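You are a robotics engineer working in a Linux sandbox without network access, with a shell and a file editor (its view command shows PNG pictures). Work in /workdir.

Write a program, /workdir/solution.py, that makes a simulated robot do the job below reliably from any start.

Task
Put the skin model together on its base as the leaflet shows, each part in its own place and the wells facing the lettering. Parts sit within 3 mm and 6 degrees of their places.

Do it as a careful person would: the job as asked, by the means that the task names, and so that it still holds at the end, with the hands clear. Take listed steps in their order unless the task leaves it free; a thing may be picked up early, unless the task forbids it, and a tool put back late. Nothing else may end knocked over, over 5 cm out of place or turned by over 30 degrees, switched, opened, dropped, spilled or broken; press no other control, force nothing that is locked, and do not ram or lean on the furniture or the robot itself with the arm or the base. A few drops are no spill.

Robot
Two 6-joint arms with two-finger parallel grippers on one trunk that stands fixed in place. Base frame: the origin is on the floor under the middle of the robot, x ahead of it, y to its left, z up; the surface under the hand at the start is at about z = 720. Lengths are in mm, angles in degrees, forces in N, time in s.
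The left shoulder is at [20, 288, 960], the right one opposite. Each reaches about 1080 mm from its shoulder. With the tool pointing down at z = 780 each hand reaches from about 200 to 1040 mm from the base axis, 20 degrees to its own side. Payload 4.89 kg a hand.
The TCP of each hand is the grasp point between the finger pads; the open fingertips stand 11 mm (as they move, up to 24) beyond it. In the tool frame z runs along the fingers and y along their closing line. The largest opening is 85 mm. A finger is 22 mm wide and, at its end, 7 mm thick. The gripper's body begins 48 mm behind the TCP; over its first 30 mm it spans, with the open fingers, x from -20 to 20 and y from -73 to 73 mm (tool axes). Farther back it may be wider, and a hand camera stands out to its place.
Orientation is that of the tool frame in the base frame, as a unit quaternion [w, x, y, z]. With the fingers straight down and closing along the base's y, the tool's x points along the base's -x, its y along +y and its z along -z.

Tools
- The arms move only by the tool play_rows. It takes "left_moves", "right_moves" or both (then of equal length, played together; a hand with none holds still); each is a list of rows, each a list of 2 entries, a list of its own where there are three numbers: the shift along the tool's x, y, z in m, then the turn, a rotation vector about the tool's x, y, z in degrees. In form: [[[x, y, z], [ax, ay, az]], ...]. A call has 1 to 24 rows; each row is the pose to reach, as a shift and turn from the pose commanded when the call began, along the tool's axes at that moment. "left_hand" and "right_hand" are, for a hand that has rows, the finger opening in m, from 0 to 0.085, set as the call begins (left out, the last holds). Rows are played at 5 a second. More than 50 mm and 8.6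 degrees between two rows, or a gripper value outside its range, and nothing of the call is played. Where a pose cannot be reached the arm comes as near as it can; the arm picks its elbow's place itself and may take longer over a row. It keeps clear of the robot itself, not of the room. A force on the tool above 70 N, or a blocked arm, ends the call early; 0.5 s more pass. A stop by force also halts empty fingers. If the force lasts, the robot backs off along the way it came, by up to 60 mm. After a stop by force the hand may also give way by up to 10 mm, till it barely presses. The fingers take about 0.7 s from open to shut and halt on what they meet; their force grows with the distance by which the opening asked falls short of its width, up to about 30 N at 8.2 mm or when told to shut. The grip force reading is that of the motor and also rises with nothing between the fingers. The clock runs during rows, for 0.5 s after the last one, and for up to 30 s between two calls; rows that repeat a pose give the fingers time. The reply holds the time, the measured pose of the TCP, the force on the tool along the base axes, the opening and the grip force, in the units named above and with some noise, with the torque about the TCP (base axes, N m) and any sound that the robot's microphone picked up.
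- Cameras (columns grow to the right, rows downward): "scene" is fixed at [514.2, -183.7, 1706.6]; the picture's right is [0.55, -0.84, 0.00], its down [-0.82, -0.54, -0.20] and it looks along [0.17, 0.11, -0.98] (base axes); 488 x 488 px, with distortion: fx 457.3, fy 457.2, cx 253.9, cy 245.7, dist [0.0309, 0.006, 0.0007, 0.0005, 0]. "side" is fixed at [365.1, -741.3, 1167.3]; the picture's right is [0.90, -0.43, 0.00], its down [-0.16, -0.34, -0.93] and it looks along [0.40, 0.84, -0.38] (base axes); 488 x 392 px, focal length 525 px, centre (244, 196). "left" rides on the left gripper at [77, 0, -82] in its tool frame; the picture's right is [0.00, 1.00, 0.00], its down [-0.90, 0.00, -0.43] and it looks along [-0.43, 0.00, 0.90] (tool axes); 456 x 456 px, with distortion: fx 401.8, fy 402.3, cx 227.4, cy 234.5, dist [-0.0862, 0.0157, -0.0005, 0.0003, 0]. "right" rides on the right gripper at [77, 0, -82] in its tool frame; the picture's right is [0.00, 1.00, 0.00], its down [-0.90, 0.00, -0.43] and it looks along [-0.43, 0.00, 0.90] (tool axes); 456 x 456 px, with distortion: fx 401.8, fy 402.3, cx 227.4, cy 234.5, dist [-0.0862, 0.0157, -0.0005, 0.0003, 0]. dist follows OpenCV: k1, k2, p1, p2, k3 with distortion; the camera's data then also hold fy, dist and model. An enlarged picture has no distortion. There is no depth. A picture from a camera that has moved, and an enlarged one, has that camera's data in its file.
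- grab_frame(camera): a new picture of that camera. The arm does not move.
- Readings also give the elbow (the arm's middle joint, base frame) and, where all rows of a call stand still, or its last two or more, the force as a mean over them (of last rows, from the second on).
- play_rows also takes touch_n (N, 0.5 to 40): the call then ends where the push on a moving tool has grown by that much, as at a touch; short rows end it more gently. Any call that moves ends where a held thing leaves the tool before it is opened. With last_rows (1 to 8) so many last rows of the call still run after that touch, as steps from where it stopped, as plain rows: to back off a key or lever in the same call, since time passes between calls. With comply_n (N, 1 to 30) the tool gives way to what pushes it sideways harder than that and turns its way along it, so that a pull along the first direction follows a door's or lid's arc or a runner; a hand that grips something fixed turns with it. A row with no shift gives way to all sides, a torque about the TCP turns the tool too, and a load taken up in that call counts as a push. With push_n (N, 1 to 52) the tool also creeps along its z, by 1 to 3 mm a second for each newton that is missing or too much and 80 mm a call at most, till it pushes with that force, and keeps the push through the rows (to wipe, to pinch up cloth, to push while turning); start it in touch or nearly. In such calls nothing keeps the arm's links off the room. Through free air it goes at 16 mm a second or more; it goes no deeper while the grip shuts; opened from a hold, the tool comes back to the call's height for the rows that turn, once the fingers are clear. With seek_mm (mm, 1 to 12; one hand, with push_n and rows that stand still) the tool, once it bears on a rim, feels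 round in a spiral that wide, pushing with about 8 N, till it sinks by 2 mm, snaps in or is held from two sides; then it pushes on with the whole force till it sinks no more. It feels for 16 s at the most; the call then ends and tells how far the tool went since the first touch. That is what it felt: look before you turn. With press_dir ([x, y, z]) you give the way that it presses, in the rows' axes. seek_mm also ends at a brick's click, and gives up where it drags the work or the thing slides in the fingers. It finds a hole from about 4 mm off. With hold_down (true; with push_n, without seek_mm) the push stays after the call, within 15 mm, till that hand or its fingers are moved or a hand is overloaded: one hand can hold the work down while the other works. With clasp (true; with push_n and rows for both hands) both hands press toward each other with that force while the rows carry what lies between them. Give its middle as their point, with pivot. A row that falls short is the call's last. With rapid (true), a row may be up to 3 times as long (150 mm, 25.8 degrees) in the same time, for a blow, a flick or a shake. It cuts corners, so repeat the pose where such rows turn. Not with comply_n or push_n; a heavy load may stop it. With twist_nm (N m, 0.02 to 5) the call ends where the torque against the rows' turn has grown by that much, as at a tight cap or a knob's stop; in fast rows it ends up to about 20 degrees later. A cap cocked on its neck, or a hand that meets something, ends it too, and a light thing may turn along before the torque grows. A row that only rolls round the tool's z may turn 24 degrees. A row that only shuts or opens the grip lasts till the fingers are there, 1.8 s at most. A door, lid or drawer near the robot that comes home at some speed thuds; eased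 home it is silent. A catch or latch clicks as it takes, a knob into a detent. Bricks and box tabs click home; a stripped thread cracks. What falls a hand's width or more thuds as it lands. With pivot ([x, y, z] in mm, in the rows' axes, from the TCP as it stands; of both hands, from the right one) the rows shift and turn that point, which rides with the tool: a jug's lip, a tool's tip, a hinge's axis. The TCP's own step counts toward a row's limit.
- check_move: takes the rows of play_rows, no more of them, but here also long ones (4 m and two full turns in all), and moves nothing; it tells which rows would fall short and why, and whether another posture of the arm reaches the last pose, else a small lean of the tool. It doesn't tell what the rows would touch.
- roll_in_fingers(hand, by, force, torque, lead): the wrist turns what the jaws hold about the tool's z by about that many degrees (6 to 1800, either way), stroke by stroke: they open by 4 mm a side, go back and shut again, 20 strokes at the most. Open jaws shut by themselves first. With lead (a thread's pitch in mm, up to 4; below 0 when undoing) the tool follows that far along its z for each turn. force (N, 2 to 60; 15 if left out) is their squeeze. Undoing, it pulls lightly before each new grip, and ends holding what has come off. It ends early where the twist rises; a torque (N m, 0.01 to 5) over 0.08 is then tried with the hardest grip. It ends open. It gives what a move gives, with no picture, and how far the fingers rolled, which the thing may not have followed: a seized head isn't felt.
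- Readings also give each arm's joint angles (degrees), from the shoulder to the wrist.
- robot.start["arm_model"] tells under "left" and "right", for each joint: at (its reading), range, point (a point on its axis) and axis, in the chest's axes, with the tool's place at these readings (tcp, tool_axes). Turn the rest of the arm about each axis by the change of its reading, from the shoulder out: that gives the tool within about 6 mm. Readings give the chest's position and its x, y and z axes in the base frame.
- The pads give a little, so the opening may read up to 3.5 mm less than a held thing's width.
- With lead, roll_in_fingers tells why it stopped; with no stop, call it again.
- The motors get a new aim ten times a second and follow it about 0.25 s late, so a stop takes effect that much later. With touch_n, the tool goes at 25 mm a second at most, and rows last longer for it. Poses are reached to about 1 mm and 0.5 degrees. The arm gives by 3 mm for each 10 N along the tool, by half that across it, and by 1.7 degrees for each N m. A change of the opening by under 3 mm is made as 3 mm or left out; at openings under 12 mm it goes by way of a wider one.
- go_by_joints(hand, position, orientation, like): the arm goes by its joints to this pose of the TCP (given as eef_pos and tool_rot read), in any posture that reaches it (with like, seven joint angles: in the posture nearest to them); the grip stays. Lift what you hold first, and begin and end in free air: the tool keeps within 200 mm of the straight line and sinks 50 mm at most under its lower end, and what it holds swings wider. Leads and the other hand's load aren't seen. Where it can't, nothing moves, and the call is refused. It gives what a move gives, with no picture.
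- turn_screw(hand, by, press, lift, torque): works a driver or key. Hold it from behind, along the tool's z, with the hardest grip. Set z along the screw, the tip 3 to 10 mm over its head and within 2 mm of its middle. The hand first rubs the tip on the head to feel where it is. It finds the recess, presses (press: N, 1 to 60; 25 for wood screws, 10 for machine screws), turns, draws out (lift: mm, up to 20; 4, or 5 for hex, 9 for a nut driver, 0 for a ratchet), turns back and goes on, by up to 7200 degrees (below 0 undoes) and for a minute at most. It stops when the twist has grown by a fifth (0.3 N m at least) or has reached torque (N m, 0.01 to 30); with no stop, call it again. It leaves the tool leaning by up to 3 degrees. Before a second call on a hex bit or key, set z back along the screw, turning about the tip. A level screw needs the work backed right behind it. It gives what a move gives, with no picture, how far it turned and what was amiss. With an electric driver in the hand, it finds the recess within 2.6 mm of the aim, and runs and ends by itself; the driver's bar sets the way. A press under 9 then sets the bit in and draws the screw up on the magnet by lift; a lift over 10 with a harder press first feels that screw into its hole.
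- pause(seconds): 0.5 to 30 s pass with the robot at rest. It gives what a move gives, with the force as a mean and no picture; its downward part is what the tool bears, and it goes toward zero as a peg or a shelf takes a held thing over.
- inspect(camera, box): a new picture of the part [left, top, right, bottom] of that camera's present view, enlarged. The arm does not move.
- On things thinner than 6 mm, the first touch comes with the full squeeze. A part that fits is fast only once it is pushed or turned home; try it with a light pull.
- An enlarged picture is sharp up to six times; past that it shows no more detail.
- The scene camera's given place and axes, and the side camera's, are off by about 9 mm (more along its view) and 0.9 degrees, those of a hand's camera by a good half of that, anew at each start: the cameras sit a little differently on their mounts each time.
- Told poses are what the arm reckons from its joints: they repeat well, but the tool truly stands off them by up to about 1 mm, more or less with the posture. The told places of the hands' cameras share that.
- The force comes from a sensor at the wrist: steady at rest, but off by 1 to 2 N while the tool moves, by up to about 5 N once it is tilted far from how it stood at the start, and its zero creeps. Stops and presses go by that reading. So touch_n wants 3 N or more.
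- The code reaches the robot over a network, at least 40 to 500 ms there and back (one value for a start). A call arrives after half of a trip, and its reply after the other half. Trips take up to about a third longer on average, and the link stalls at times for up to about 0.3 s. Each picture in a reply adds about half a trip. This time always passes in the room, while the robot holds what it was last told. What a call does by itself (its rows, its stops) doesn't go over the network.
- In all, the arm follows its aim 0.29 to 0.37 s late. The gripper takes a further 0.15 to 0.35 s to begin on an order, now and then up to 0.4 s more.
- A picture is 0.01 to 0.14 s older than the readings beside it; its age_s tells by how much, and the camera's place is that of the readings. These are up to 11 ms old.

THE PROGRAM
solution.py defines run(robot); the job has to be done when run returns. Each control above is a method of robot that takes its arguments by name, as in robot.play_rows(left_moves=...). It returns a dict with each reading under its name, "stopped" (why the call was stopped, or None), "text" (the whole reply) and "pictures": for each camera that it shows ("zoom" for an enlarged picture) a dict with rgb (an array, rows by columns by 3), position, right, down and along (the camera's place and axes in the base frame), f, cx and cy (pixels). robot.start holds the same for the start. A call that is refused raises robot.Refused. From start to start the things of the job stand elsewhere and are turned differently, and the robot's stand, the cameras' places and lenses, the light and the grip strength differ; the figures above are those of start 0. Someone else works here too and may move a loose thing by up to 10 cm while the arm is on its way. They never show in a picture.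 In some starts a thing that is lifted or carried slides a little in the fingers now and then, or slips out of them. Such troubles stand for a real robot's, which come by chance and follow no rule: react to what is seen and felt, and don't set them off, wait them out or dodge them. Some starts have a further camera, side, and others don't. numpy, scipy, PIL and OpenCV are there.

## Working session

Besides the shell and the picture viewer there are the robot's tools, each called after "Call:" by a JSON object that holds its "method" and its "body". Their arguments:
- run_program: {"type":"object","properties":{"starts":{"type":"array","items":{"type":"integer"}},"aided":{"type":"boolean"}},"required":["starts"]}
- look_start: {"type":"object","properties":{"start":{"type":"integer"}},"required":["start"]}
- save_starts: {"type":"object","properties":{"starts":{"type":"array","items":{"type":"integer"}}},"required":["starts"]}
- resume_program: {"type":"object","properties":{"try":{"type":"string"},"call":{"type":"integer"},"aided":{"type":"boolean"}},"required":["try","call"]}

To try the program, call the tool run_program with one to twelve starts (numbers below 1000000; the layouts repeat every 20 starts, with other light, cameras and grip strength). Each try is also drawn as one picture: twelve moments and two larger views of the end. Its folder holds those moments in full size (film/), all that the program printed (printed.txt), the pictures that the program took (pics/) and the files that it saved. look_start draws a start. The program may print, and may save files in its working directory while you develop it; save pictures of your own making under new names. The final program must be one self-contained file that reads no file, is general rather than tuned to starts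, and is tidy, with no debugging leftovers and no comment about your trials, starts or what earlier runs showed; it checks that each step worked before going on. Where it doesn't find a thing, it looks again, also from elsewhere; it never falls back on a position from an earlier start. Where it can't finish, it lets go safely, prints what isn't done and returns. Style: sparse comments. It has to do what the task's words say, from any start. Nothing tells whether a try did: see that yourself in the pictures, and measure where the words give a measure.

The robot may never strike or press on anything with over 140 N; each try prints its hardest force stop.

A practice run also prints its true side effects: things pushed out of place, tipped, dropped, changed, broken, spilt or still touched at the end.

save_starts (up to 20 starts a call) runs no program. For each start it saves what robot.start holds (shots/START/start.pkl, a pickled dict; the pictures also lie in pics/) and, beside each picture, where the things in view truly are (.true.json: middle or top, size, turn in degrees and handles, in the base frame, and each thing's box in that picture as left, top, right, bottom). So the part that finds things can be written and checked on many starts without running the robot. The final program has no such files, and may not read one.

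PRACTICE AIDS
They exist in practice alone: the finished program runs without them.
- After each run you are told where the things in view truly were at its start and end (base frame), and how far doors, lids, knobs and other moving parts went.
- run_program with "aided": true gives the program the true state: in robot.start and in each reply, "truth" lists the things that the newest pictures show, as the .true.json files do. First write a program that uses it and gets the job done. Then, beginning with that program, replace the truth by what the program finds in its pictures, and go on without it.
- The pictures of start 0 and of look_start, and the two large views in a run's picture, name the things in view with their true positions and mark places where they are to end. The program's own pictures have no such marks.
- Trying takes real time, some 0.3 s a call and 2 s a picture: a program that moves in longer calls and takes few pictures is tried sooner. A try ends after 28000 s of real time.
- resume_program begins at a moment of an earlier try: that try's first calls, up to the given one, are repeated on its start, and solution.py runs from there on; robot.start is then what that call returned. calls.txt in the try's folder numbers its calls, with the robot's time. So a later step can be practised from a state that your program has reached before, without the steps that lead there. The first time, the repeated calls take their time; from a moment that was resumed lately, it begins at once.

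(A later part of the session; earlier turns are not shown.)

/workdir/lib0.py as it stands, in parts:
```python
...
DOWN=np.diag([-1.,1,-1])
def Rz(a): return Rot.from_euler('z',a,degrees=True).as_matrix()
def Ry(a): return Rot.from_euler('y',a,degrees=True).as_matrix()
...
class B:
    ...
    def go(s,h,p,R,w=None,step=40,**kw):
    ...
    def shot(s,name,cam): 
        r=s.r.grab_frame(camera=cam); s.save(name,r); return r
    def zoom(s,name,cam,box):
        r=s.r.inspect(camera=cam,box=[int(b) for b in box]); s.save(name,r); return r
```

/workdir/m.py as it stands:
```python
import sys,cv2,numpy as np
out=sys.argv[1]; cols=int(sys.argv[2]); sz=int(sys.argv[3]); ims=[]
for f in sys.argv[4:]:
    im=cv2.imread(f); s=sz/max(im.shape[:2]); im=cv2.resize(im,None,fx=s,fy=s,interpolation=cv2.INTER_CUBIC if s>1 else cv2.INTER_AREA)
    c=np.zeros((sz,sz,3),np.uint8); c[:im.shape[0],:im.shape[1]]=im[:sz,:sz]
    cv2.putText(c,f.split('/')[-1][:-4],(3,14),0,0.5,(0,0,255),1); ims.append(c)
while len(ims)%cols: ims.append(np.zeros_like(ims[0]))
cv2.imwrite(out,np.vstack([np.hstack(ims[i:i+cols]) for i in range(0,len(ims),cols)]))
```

View /workdir/v/a.png

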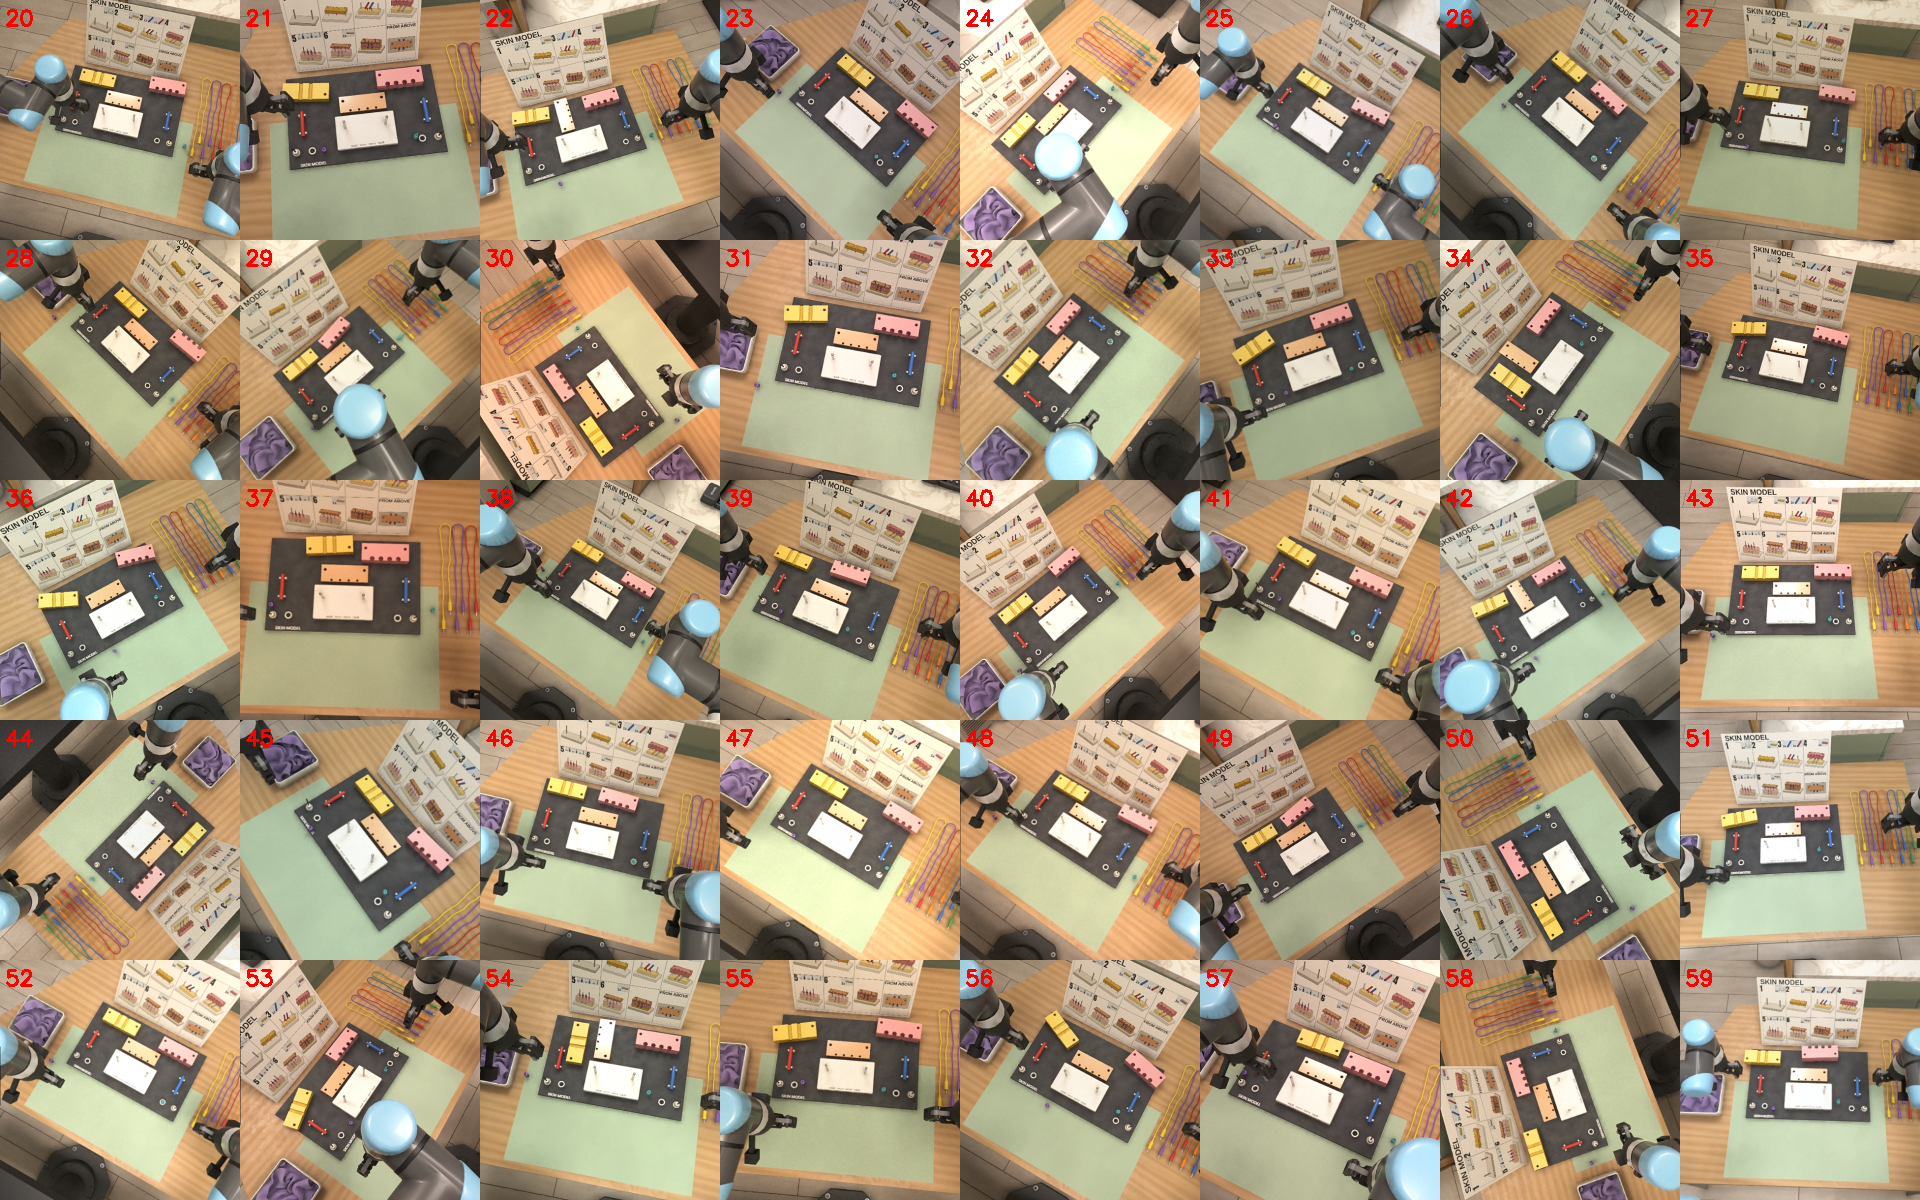

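View /workdir/v/b.png

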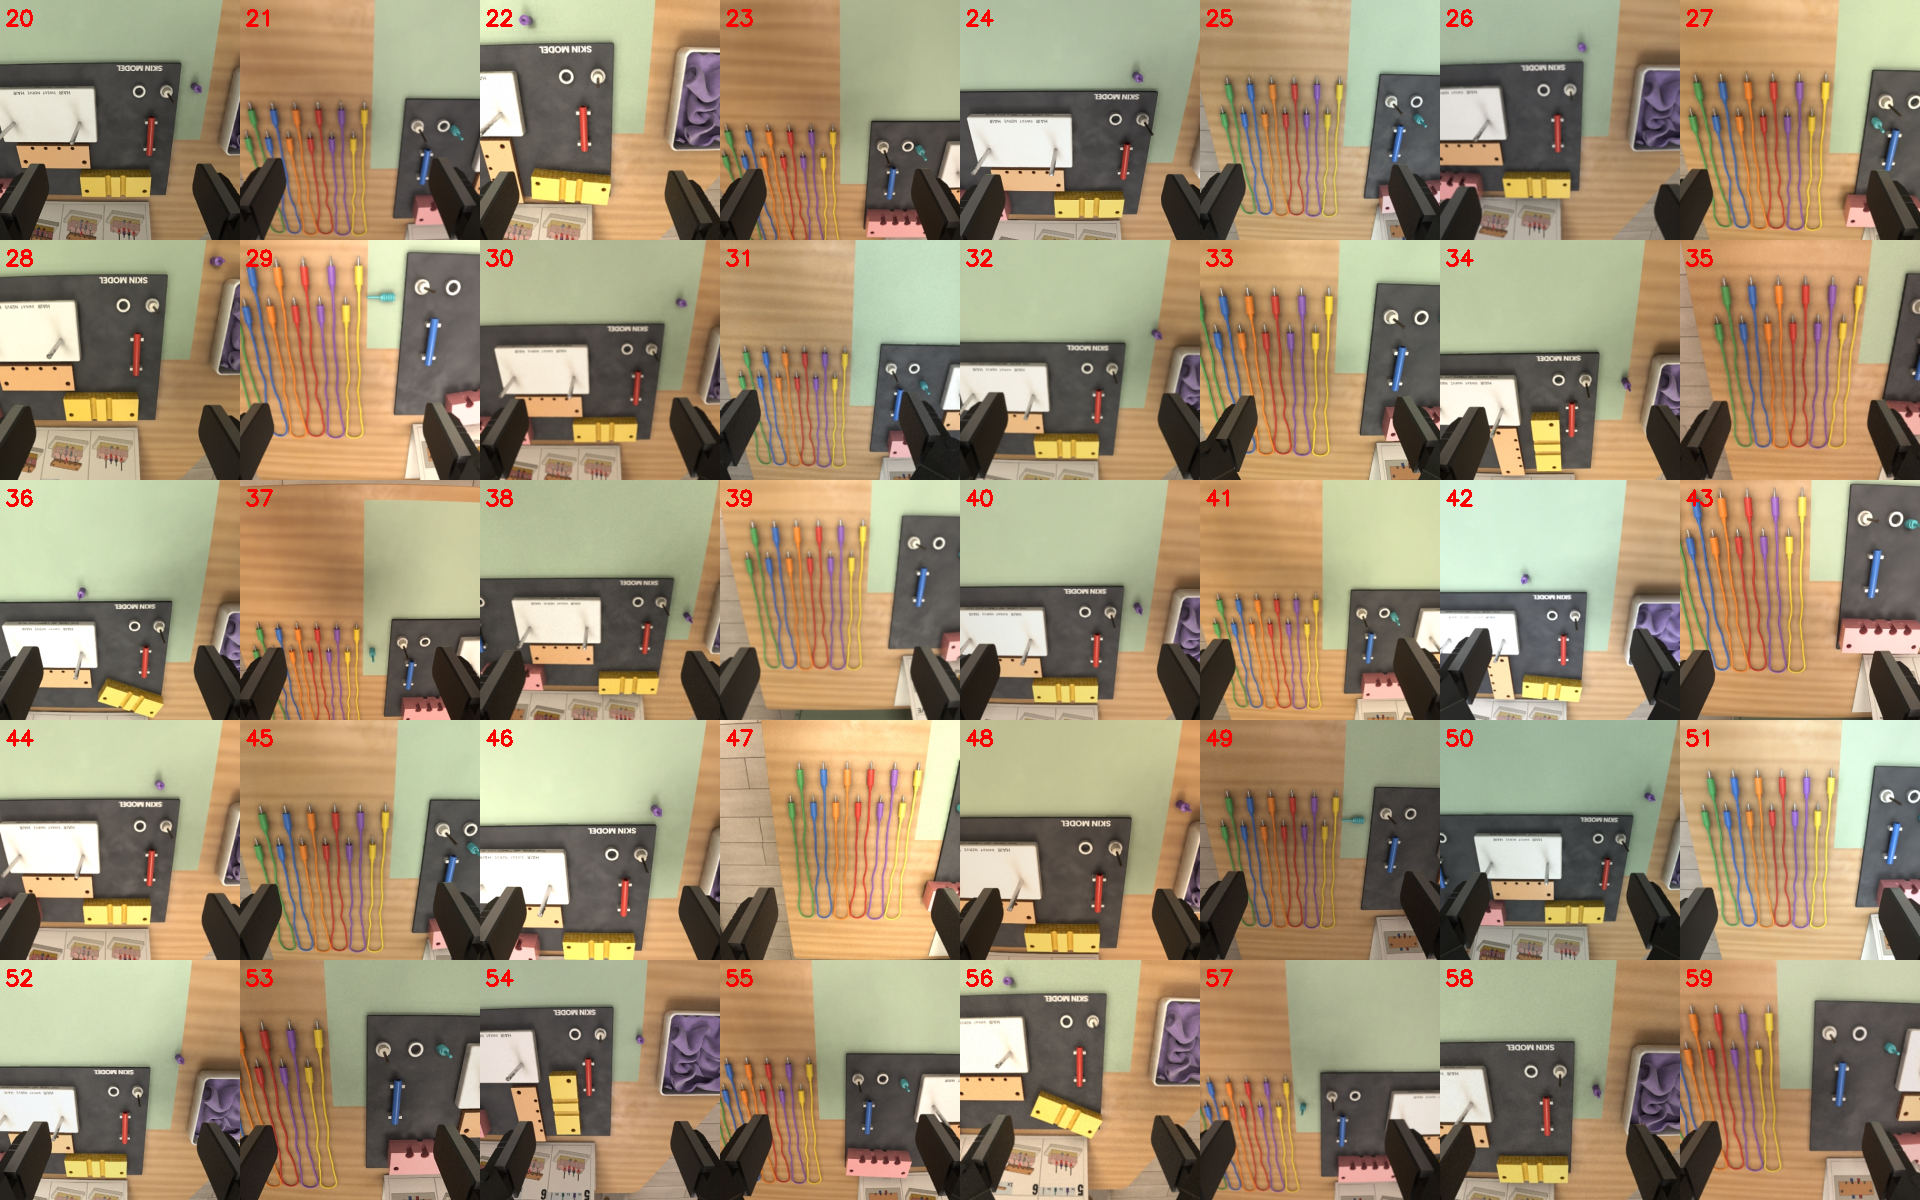

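```bash
cd /workdir; cat >> lib0.py <<'E'
def proj(p,X):
    X=np.atleast_2d(X)-p['position']; c=X@np.array([p['right'],p['down'],p['along']]).T
    x,y=c[:,0]/c[:,2],c[:,1]/c[:,2]
    if 'dist' in p:
        k1,k2,p1,p2,k3=p['dist']; r=x*x+y*y; g=1+k1*r+k2*r*r+k3*r**3
        x,y=x*g+2*p1*x*y+p2*(r+2*x*x),y*g+p1*(r+2*y*y)+2*p2*x*y
    return np.c_[p['f']*x+p['cx'],p.get('fy',p['f'])*y+p['cy']]
def viewpose(target,yaw,tilt,dist):
    R=Rz(yaw)@Ry(-tilt)@DOWN
    cam=np.array(target,float)-dist*(R@np.array([-0.43,0,0.903]))
    return cam-R@np.array([77,0,-82.]),R
def zoomat(b,name,cam,pic,X,half):
    u=proj(pic,X)[0]; H,W=pic['rgb'].shape[:2]
    u=np.clip(u,half,[W-half,H-half])
    return b.zoom(name,cam,[u[0]-half,u[1]-half,u[0]+half,u[1]+half])
E
cat lib0.py > solution.py; cat >> solution.py <<'E'
def run(robot):
    b=B(robot); side=robot.start['pictures']['side']
    b.go('left',[450,400,1000],DOWN)
    for w in (85,62,30,12,0):
        b.go('right',[520,-250,800],Rz(65)@DOWN,w)
        b.go('right',[520,-250,800],Rz(65)@DOWN,w)
        zoomat(b,f'g{w}','side',side,[520,-250,850],90)
        b.go('right',[520,-250,752],Rz(65)@DOWN)
        r=b.go('right',[520,-250,725],Rz(65)@DOWN,step=2,touch_n=4); print(r['text'] if w==85 else '')
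        r=robot.pause(seconds=1); b.last=r; print('TOUCH',w,r['right_eef_pos'],r['right_wrist_force'],r.get('right_mean force'),r['right_width'],r['right_finger_force'])
        b.go('right',[520,-250,800],Rz(65)@DOWN)
    b.go('right',[520,-250,800],Rz(-25)@DOWN,85)
    zoomat(b,f'gs','side',side,[520,-250,850],90)
    b.shot('gfull','side')
    b.go('right',[520,-250,920],DOWN,85)
    for name,T,views in (('epi',[790,-10,741],[(0,0,250),(90,0,250),(-90,0,250),(0,-25,250),(45,20,300),(150,0,260)]),
                         ('base',[705,-10,760],[(0,0,260),(0,30,300),(70,25,300),(-70,25,300)]),
                         ('derm',[900,-180,755],[(0,0,200),(0,35,260),(60,15,230),(-60,15,230),(0,-20,220)]),
                         ('fat',[870,120,750],[(0,0,220),(10,30,290),(70,15,260)])):
        for i,(yaw,tilt,d) in enumerate(views):
            p,R=viewpose(T,yaw,tilt,d)
            b.go('right',p,R)
            r=b.zoom(f'{name}{i}','right',[20,20,436,436])
            if i==0: b.shot(f'{name}full','right'); print(r['text'])
    for name,T in (('hair',[660,-235,762]),('gland',[663,-299,745]),('vein',[750,-210,742])):
        for i,(yaw,tilt,d) in enumerate([(0,35,260),(70,30,260)]):
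            p,R=viewpose(T,yaw,tilt,d)
            b.go('right',p+[0,0,0],R)
            b.zoom(f'{name}{i}','right',[150,157,304,311])
    b.go('right',[500,-350,950],DOWN)
    for i,(yaw,tilt,d) in enumerate([(0,35,260),(50,30,260)]):
        p,R=viewpose([653,270,742],yaw,tilt,d)
        b.go('left',p,R)
        b.zoom(f'nerve{i}','left',[150,157,304,311])
E
```

```text
(no output)
```

Call:
{"method": "run_program", "body": {"starts": [0], "aided": true}}

```text
start 0: the program ran to its end; ended at 153 s after 98 calls; force stops 0; side effects: none; picture: runs/006_start0/film.png
truly, at the start (base frame, mm): fat layer middle [870.0, 120.0, 741.0], turned -90.0 degrees; dermis layer middle [900.0, -180.0, 746.0], turned -88.0 degrees; epidermis layer middle [801.0, -10.0, 734.0], turned -90.0 degrees; model artery middle [750.0, 190.0, 742.0], turned -90.0 degrees; model vein middle [750.0, -210.0, 742.0], turned -90.0 degrees; hair follicle middle [660.0, 215.0, 762.0], turned -90.0 degrees; sweat gland middle [663.0, -299.0, 743.0], turned 109.0 degrees; nerve ending middle [653.0, 270.0, 740.0], turned -69.0 degrees; hair follicle middle [660.0, -235.0, 762.0], turned -90.0 degrees; yellow toner plug middle [642.0, -334.0, 726.0], turned 90.0 degrees; purple toner plug middle [642.0, -377.0, 726.0], turned 90.0 degrees; skin model base middle [705.0, -10.0, 776.0], turned -90.0 degrees; red toner plug middle [642.0, -419.0, 726.0], turned 90.0 degrees; orange toner plug middle [642.0, -462.0, 726.0], turned 90.0 degrees; yellow toner plug middle [702.0, -356.0, 726.0], turned 90.0 degrees; purple toner plug middle [702.0, -398.0, 726.0], turned 90.0 degrees
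truly, at the end (base frame, mm): fat layer middle [870.0, 120.0, 741.0], turned -90.0 degrees; dermis layer middle [900.0, -180.0, 746.0], turned -88.0 degrees; epidermis layer middle [801.0, -10.0, 734.0], turned -90.0 degrees; model artery middle [750.0, 190.0, 742.0], turned -90.0 degrees; model vein middle [750.0, -210.0, 742.0], turned -90.0 degrees; hair follicle middle [660.0, 215.0, 762.0], turned -90.0 degrees; sweat gland middle [663.0, -299.0, 743.0], turned 109.0 degrees; nerve ending middle [653.0, 270.0, 740.0], turned -69.0 degrees; hair follicle middle [660.0, -235.0, 762.0], turned -90.0 degrees; skin model base middle [705.0, -10.0, 776.0], turned -90.0 degrees; yellow toner plug middle [642.0, -334.0, 726.0], turned 90.0 degrees; purple toner plug middle [642.0, -377.0, 726.0], turned 90.0 degrees; red toner plug middle [642.0, -419.0, 726.0], turned 90.0 degrees; purple face towel middle [700.0, 426.0, 743.0], its own corners [[628.0, 504.0, 728.0], [622.0, 347.0, 739.0], [764.0, 355.0, 753.0], [716.0, 482.0, 763.0]], 29% lying open; orange toner plug middle [642.0, -462.0, 726.0], turned 90.0 degrees; white towel dish middle [700.0, 425.0, 740.0], turned -90.0 degrees
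ht [565.5 -10.  897.6] -> [566.1, -9.6, 897.9] [0.256, 0.0, 0.967, 0.001] [-1.7, 0.6, 1.3] 85.3 None 93.3 []
go right [ 661.6 -129.3  909.2] -> [660.9, -129.6, 909.6] [0.179, -0.559, 0.8, 0.122] [-0.4, 0.6, 0.5] 85.3 None 96.5 []
go right [661.6 109.3 909.2] -> [661.0, 109.5, 909.0] [0.177, 0.56, 0.8, -0.124] [0.1, -0.2, 0.3] 85.3 None 101.5 []
go right [ 891.  -180.   853.6] -> [891.1, -180.4, 853.2] [-0.002, 0.0, 1.0, -0.002] [-0.2, 0.5, -0.3] 85.3 None 104.9 []
1.05 times; it has an f, cx and cy of its own
go right [ 783.9 -180.   860.2] -> [783.6, -180.1, 860.1] [0.302, 0.0, 0.953, 0.002] [-2.1, 1.0, 1.4] 85.3 None 107.5 []
go right [ 873.2 -226.5  870.7] -> [873.4, -226.4, 870.7] [0.114, -0.495, 0.859, 0.064] [-0.8, 0.7, 1.0] 85.3 None 110.5 []
go right [ 873.2 -133.5  870.7] -> [873.2, -133.6, 870.8] [0.112, 0.496, 0.859, -0.064] [-0.5, -0.8, 0.4] 85.3 None 114.9 []
go right [ 923.4 -180.   870.6] -> [900.7, -160.4, 870.2] [-0.054, 0.22, 0.974, -0.028] [1.1, 0.1, -0.3] 85.3 None 117.2 []
go right [852.4 120.  866.7] -> [886.8, -90.9, 869.2] [-0.037, 0.168, 0.985, -0.022] [0.7, -0.3, 0.1] 85.3 None 118.9 []
1.05 times; it has an f, cx and cy of its own
go right [740.7  97.2 881.9] -> [740.1, 96.1, 882.7] [0.259, -0.087, 0.962, 0.025] [-1.9, 0.5, 1.2] 85.3 None 121.9 []
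go right [845.   51.3 888.6] -> [845.1, 50.8, 888.0] [0.105, -0.567, 0.814, 0.075] [-0.4, 0.2, 0.5] 85.3 None 125.0 []
go right [ 543.9 -235.   867.2] -> [544.1, -235.3, 867.4] [0.301, 0.0, 0.954, 0.001] [-1.8, 0.6, 1.4] 85.3 None 128.6 []
go right [ 623.6 -335.1  876.9] -> [623.6, -334.9, 876.7] [0.212, -0.555, 0.79, 0.148] [-0.3, 1.4, 0.8] 85.3 None 131.8 []
go right [ 546.9 -299.   850.2] -> [547.3, -299.3, 850.5] [0.302, 0.0, 0.953, 0.001] [-2.0, 1.0, 1.4] 85.3 None 135.0 []
go right [ 626.6 -399.1  859.9] -> [625.7, -398.9, 860.1] [0.211, -0.552, 0.793, 0.149] [-0.5, 1.3, 0.5] 85.3 None 138.2 []
go right [ 633.9 -210.   847.2] -> [633.8, -209.2, 847.0] [0.3, -0.002, 0.954, 0.0] [-1.8, 0.4, 1.3] 85.3 None 141.3 []
go right [ 713.6 -310.1  856.9] -> [713.4, -311.1, 856.2] [0.213, -0.555, 0.791, 0.149] [-0.3, 0.9, 1.1] 85.3 None 144.6 []
go right [ 500 -350  950] -> [499.8, -348.7, 950.3] [0.001, 0.0, 1.0, -0.002] [0.4, 0.4, -0.1] 85.3 None 147.9 []
go left [536.9 270.  847.2] -> [536.8, 270.1, 847.2] [0.302, -0.001, 0.953, -0.001] [-0.2, -0.8, 0.4] 85.3 None 150.3 []
go left [584.5 188.4 856.9] -> [584.0, 187.9, 856.3] [0.235, -0.409, 0.874, 0.112] [0.4, 0.9, 2.0] 85.3 None 153.1 []
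```

```bash
cd /workdir; R=runs/006_start0; head -75 $R/printed.txt | cut -c1-220; python3 m.py v/a.png 4 480 $R/g{85,62,30,12,0,s}_zoom.png $R/gfull_side.png;  python3 m.py v/b.png 5 380 $R/{epi,base,derm,fat}?_zoom.png $R/{hair,gland,nerve}?_zoom.png $R/vein0_zoom.png
```

```text
go left [ 450  400 1000] -> [449.5, 399.7, 999.7] [0.0, 0.0, 1.0, -0.001] [0.0, -0.4, -0.4] 85.3 None 2.7 []
go right [ 520 -250  800] -> [519.8, -250.3, 799.5] [0.001, -0.537, 0.844, -0.001] [0.2, 0.1, 0.3] 85.3 None 5.7 []
go right [ 520 -250  800] -> [520.3, -249.8, 799.8] [0.001, -0.537, 0.844, -0.001] [0.3, 0.2, 0.0] 85.3 None 7.1 []
go right [ 520 -250  752] -> [519.8, -250.0, 752.4] [-0.003, -0.537, 0.844, 0.004] [0.3, 0.0, 0.6] 85.3 None 8.9 []
go right [ 520 -250  725] -> [520.4, -250.2, 731.1] [0.0, -0.539, 0.842, 0.0] [0.3, -0.3, 0.3] 85.3 stopped in row 13 (right hand): the force on the tool changed by as much as was asked; the commanded pose now lies on th
t: 12.2
left_eef_pos: [449.6, 399.6, 999.7]
left_tool_rot: [0.0, 0.0, 1.0, -0.001]
left_wrist_force: [0.3, -0.1, 0.4]
left_torque: [0.03, 0.04, 0.0]
left_width: 85.3
left_finger_force: 0.2
left_joint angles: [-17.1, -14.1, 0.0, 123.5, 109.4, 89.9, -17.1]
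left_elbow: [-37.1, 383.0, 1372.0]
right_eef_pos: [520.4, -250.2, 731.1]
right_tool_rot: [0.0, -0.539, 0.842, 0.0]
right_wrist_force: [0.3, -0.3, 0.3]
right_torque: [0.04, 0.01, 0.0]
right_width: 85.3
right_finger_force: 0.3
right_joint angles: [4.4, 29.5, 0.0, 126.0, 155.5, 90.0, -60.9]
right_elbow: [268.0, -397.0, 1330.0]
right joints allow a turn about the tool's z of: [230.0, -110.0]
chest position: [-0.0, -0.1, 960.0]
chest axes: [[1.0, 0.0, 0.0], [0.0, 1.0, 0.0], [0.0, 0.0, 1.0]]
stopped in row 13 (right hand): the force on the tool changed by as much as was asked; the commanded pose now lies on the row's line, as far along as the tool got
TOUCH 85 [520.4, -250.2, 731.2] [-0.1, -0.3, 0.3] [0.03, -0.32, 0.29] 85.3 0.4
go right [ 520 -250  800] -> [519.3, -249.4, 799.7] [0.002, -0.535, 0.845, -0.001] [0.0, -0.4, -0.1] 85.3 None 15.4 []
go right [ 520 -250  800] -> [519.7, -250.2, 799.8] [-0.003, -0.539, 0.842, -0.001] [-0.2, 0.0, 0.2] 62.4 None 16.8 []
go right [ 520 -250  800] -> [520.6, -249.6, 799.6] [0.002, -0.539, 0.842, -0.001] [0.1, 0.1, 0.0] 62.4 None 18.1 []
go right [ 520 -250  752] -> [519.9, -250.0, 752.1] [0.0, -0.536, 0.844, 0.0] [0.1, -0.4, 0.5] 62.4 None 19.9 []
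go right [ 520 -250  725] -> [520.0, -250.4, 738.4] [0.0, -0.536, 0.844, 0.0] [0.2, -0.1, 0.6] 62.4 stopped in row 10 (right hand): the force on the tool changed by as much as was asked; the commanded pose now lies on th

TOUCH 62 [519.9, -250.4, 738.4] [0.2, -0.1, 0.8] [0.27, -0.25, 0.66] 62.4 0.0
go right [ 520 -250  800] -> [520.1, -250.5, 800.0] [0.0, -0.536, 0.844, 0.0] [-0.2, -0.2, -0.1] 62.4 None 25.7 []
go right [ 520 -250  800] -> [519.5, -249.4, 799.8] [0.0, -0.539, 0.842, 0.0] [-0.2, 0.3, -0.3] 30.5 None 27.1 []
go right [ 520 -250  800] -> [519.9, -250.2, 799.9] [0.0, -0.536, 0.844, 0.0] [0.5, 0.0, 0.1] 30.5 None 28.5 []
go right [ 520 -250  752] -> [520.3, -250.4, 752.2] [-0.001, -0.539, 0.843, 0.0] [0.1, 0.1, 0.3] 30.5 None 30.3 []
go right [ 520 -250  725] -> [520.1, -250.0, 743.6] [-0.001, -0.539, 0.843, 0.0] [0.0, 0.4, 0.8] 30.5 stopped in row 7 (right hand): the force on the tool changed by as much as was asked; the commanded pose now lies on t

TOUCH 30 [520.1, -250.0, 743.7] [-0.1, 0.1, 0.6] [-0.08, 0.08, 0.5] 30.5 0.0
go right [ 520 -250  800] -> [519.9, -249.9, 799.9] [-0.001, -0.535, 0.845, 0.0] [0.1, 0.0, 0.0] 30.5 None 35.5 []
go right [ 520 -250  800] -> [519.8, -250.0, 799.8] [0.003, -0.535, 0.845, 0.001] [0.6, 0.0, -0.3] 12.4 None 36.9 []
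go right [ 520 -250  800] -> [519.9, -249.9, 799.8] [-0.001, -0.539, 0.843, 0.0] [0.1, -0.1, -0.3] 12.4 None 38.2 []
go right [ 520 -250  752] -> [520.2, -249.9, 752.9] [-0.001, -0.539, 0.843, 0.0] [0.3, 0.6, 0.6] 12.4 None 40.0 []
go right [ 520 -250  725] -> [520.0, -249.8, 744.3] [-0.001, -0.539, 0.843, 0.0] [0.2, 0.8, 0.3] 11.9 stopped in row 6 (right hand): the force on the tool changed by as much as was asked; the commanded pose now lies on t

TOUCH 12 [520.0, -249.8, 744.3] [0.5, 0.4, 0.0] [0.29, 0.61, 0.16] 12.4 0.0
go right [ 520 -250  800] -> [520.4, -249.7, 799.9] [0.0, -0.535, 0.845, 0.001] [0.3, 0.2, -0.2] 12.4 None 45.2 []
go right [ 520 -250  800] -> [520.3, -250.6, 799.7] [0.0, -0.539, 0.842, 0.001] [0.0, 0.5, 0.0] 0.0 None 46.5 []
go right [ 520 -250  800] -> [519.8, -250.1, 800.7] [0.0, -0.539, 0.842, 0.001] [0.5, 0.1, -0.4] 0.0 None 47.9 []
go right [ 520 -250  752] -> [520.1, -250.2, 751.5] [0.002, -0.536, 0.844, -0.003] [-0.5, 0.1, -0.2] 0.0 None 49.7 []
go right [ 520 -250  725] -> [520.4, -250.0, 744.0] [0.002, -0.536, 0.844, -0.003] [0.5, 0.3, 0.6] 0.0 stopped in row 6 (right hand): the force on the tool changed by as much as was asked; the commanded pose now lies on 

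TOUCH 0 [520.4, -250.0, 744.0] [0.7, 0.0, 0.0] [0.45, 0.07, 0.23] 0.0 22.3
go right [ 520 -250  800] -> [520.1, -250.2, 800.0] [-0.002, -0.536, 0.844, 0.002] [0.0, 0.1, 0.4] 0.0 None 54.9 []
go right [ 520 -250  800] -> [520.2, -250.2, 799.9] [0.0, 0.215, 0.977, 0.0] [0.2, 0.2, -0.2] 85.3 None 58.5 []
go right [ 520 -250  920] -> [519.6, -249.6, 920.7] [0.0, 0.002, 1.0, -0.001] [0.2, 0.2, -0.5] 85.3 None 60.9 []
go right [759.5 -10.  884.8] -> [758.4, -9.3, 885.2] [0.0, -0.001, 1.0, 0.002] [0.0, -0.2, 0.2] 85.3 None 63.8 []
1.05 times; it has an f, cx and cy of its own
go right [790.  -40.5 884.8] -> [790.4, -40.8, 885.0] [0.0, -0.707, 0.708, 0.001] [0.4, 0.1, 0.3] 85.3 None 67.9 []
go right [790.   20.5 884.8] -> [790.3, 21.1, 884.5] [0.001, 0.706, 0.708, 0.001] [-0.2, 0.0, 0.4] 85.3 None 75.0 []
go right [823.1 -10.  884.2] -> [809.0, 1.5, 884.0] [-0.139, 0.313, 0.939, 0.004] [1.0, 0.5, -0.5] 85.3 None 77.7 []
go right [709.8 -90.2 900.7] -> [710.0, -90.7, 900.7] [0.159, -0.38, 0.909, 0.065] [-0.9, 0.4, 0.7] 85.3 None 81.5 []
go right [820.1 -27.4 893.8] -> [820.4, -27.2, 894.2] [-0.003, 0.966, -0.259, -0.001] [-0.4, 0.1, 0.4] 85.3 None 85.7 []
go right [670.2 -10.  912.8] -> [669.9, -9.9, 912.6] [0.003, 0.0, 1.0, -0.002] [0.4, 0.2, -0.2] 85.3 None 90.9 []
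1.05 times; it has an f, cx and cy of its own
go right [565.5 -10.  897.6] -> [566.1, -9.6, 897.9] [0.256, 0.0, 0.967, 0.001] [-1.7, 0.6, 1.3] 85.3 None 93.3 []
go right [ 661.6 -129.3  909.2] -> [660.9, -129.6, 909.6] [0.179, -0.559, 0.8, 0.122] [-0.4, 0.6, 0.5] 85.3 None 96.5 []
go right [661.6 109.3 909.2] -> [661.0, 109.5, 909.0] [0.177, 0.56, 0.8, -0.124] [0.1, -0.2, 0.3] 85.3 None 101.5 []
go right [ 891.  -180.   853.6] -> [891.1, -180.4, 853.2] [-0.002, 0.0, 1.0, -0.002] [-0.2, 0.5, -0.3] 85.3 None 104.9 []
1.05 times; it has an f, cx and cy of its own
go right [ 783.9 -180.   860.2] -> [783.6, -180.1, 860.1] [0.302, 0.0, 0.953, 0.002] [-2.1, 1.0, 1.4] 85.3 None 107.5 []
go right [ 873.2 -226.5  870.7] -> [873.4, -226.4, 870.7] [0.114, -0.495, 0.859, 0.064] [-0.8, 0.7, 1.0] 85.3 None 110.5 []
go right [ 873.2 -133.5  870.7] -> [873.2, -133.6, 870.8] [0.112, 0.496, 0.859, -0.064] [-0.5, -0.8, 0.4] 85.3 None 114.9 []
```

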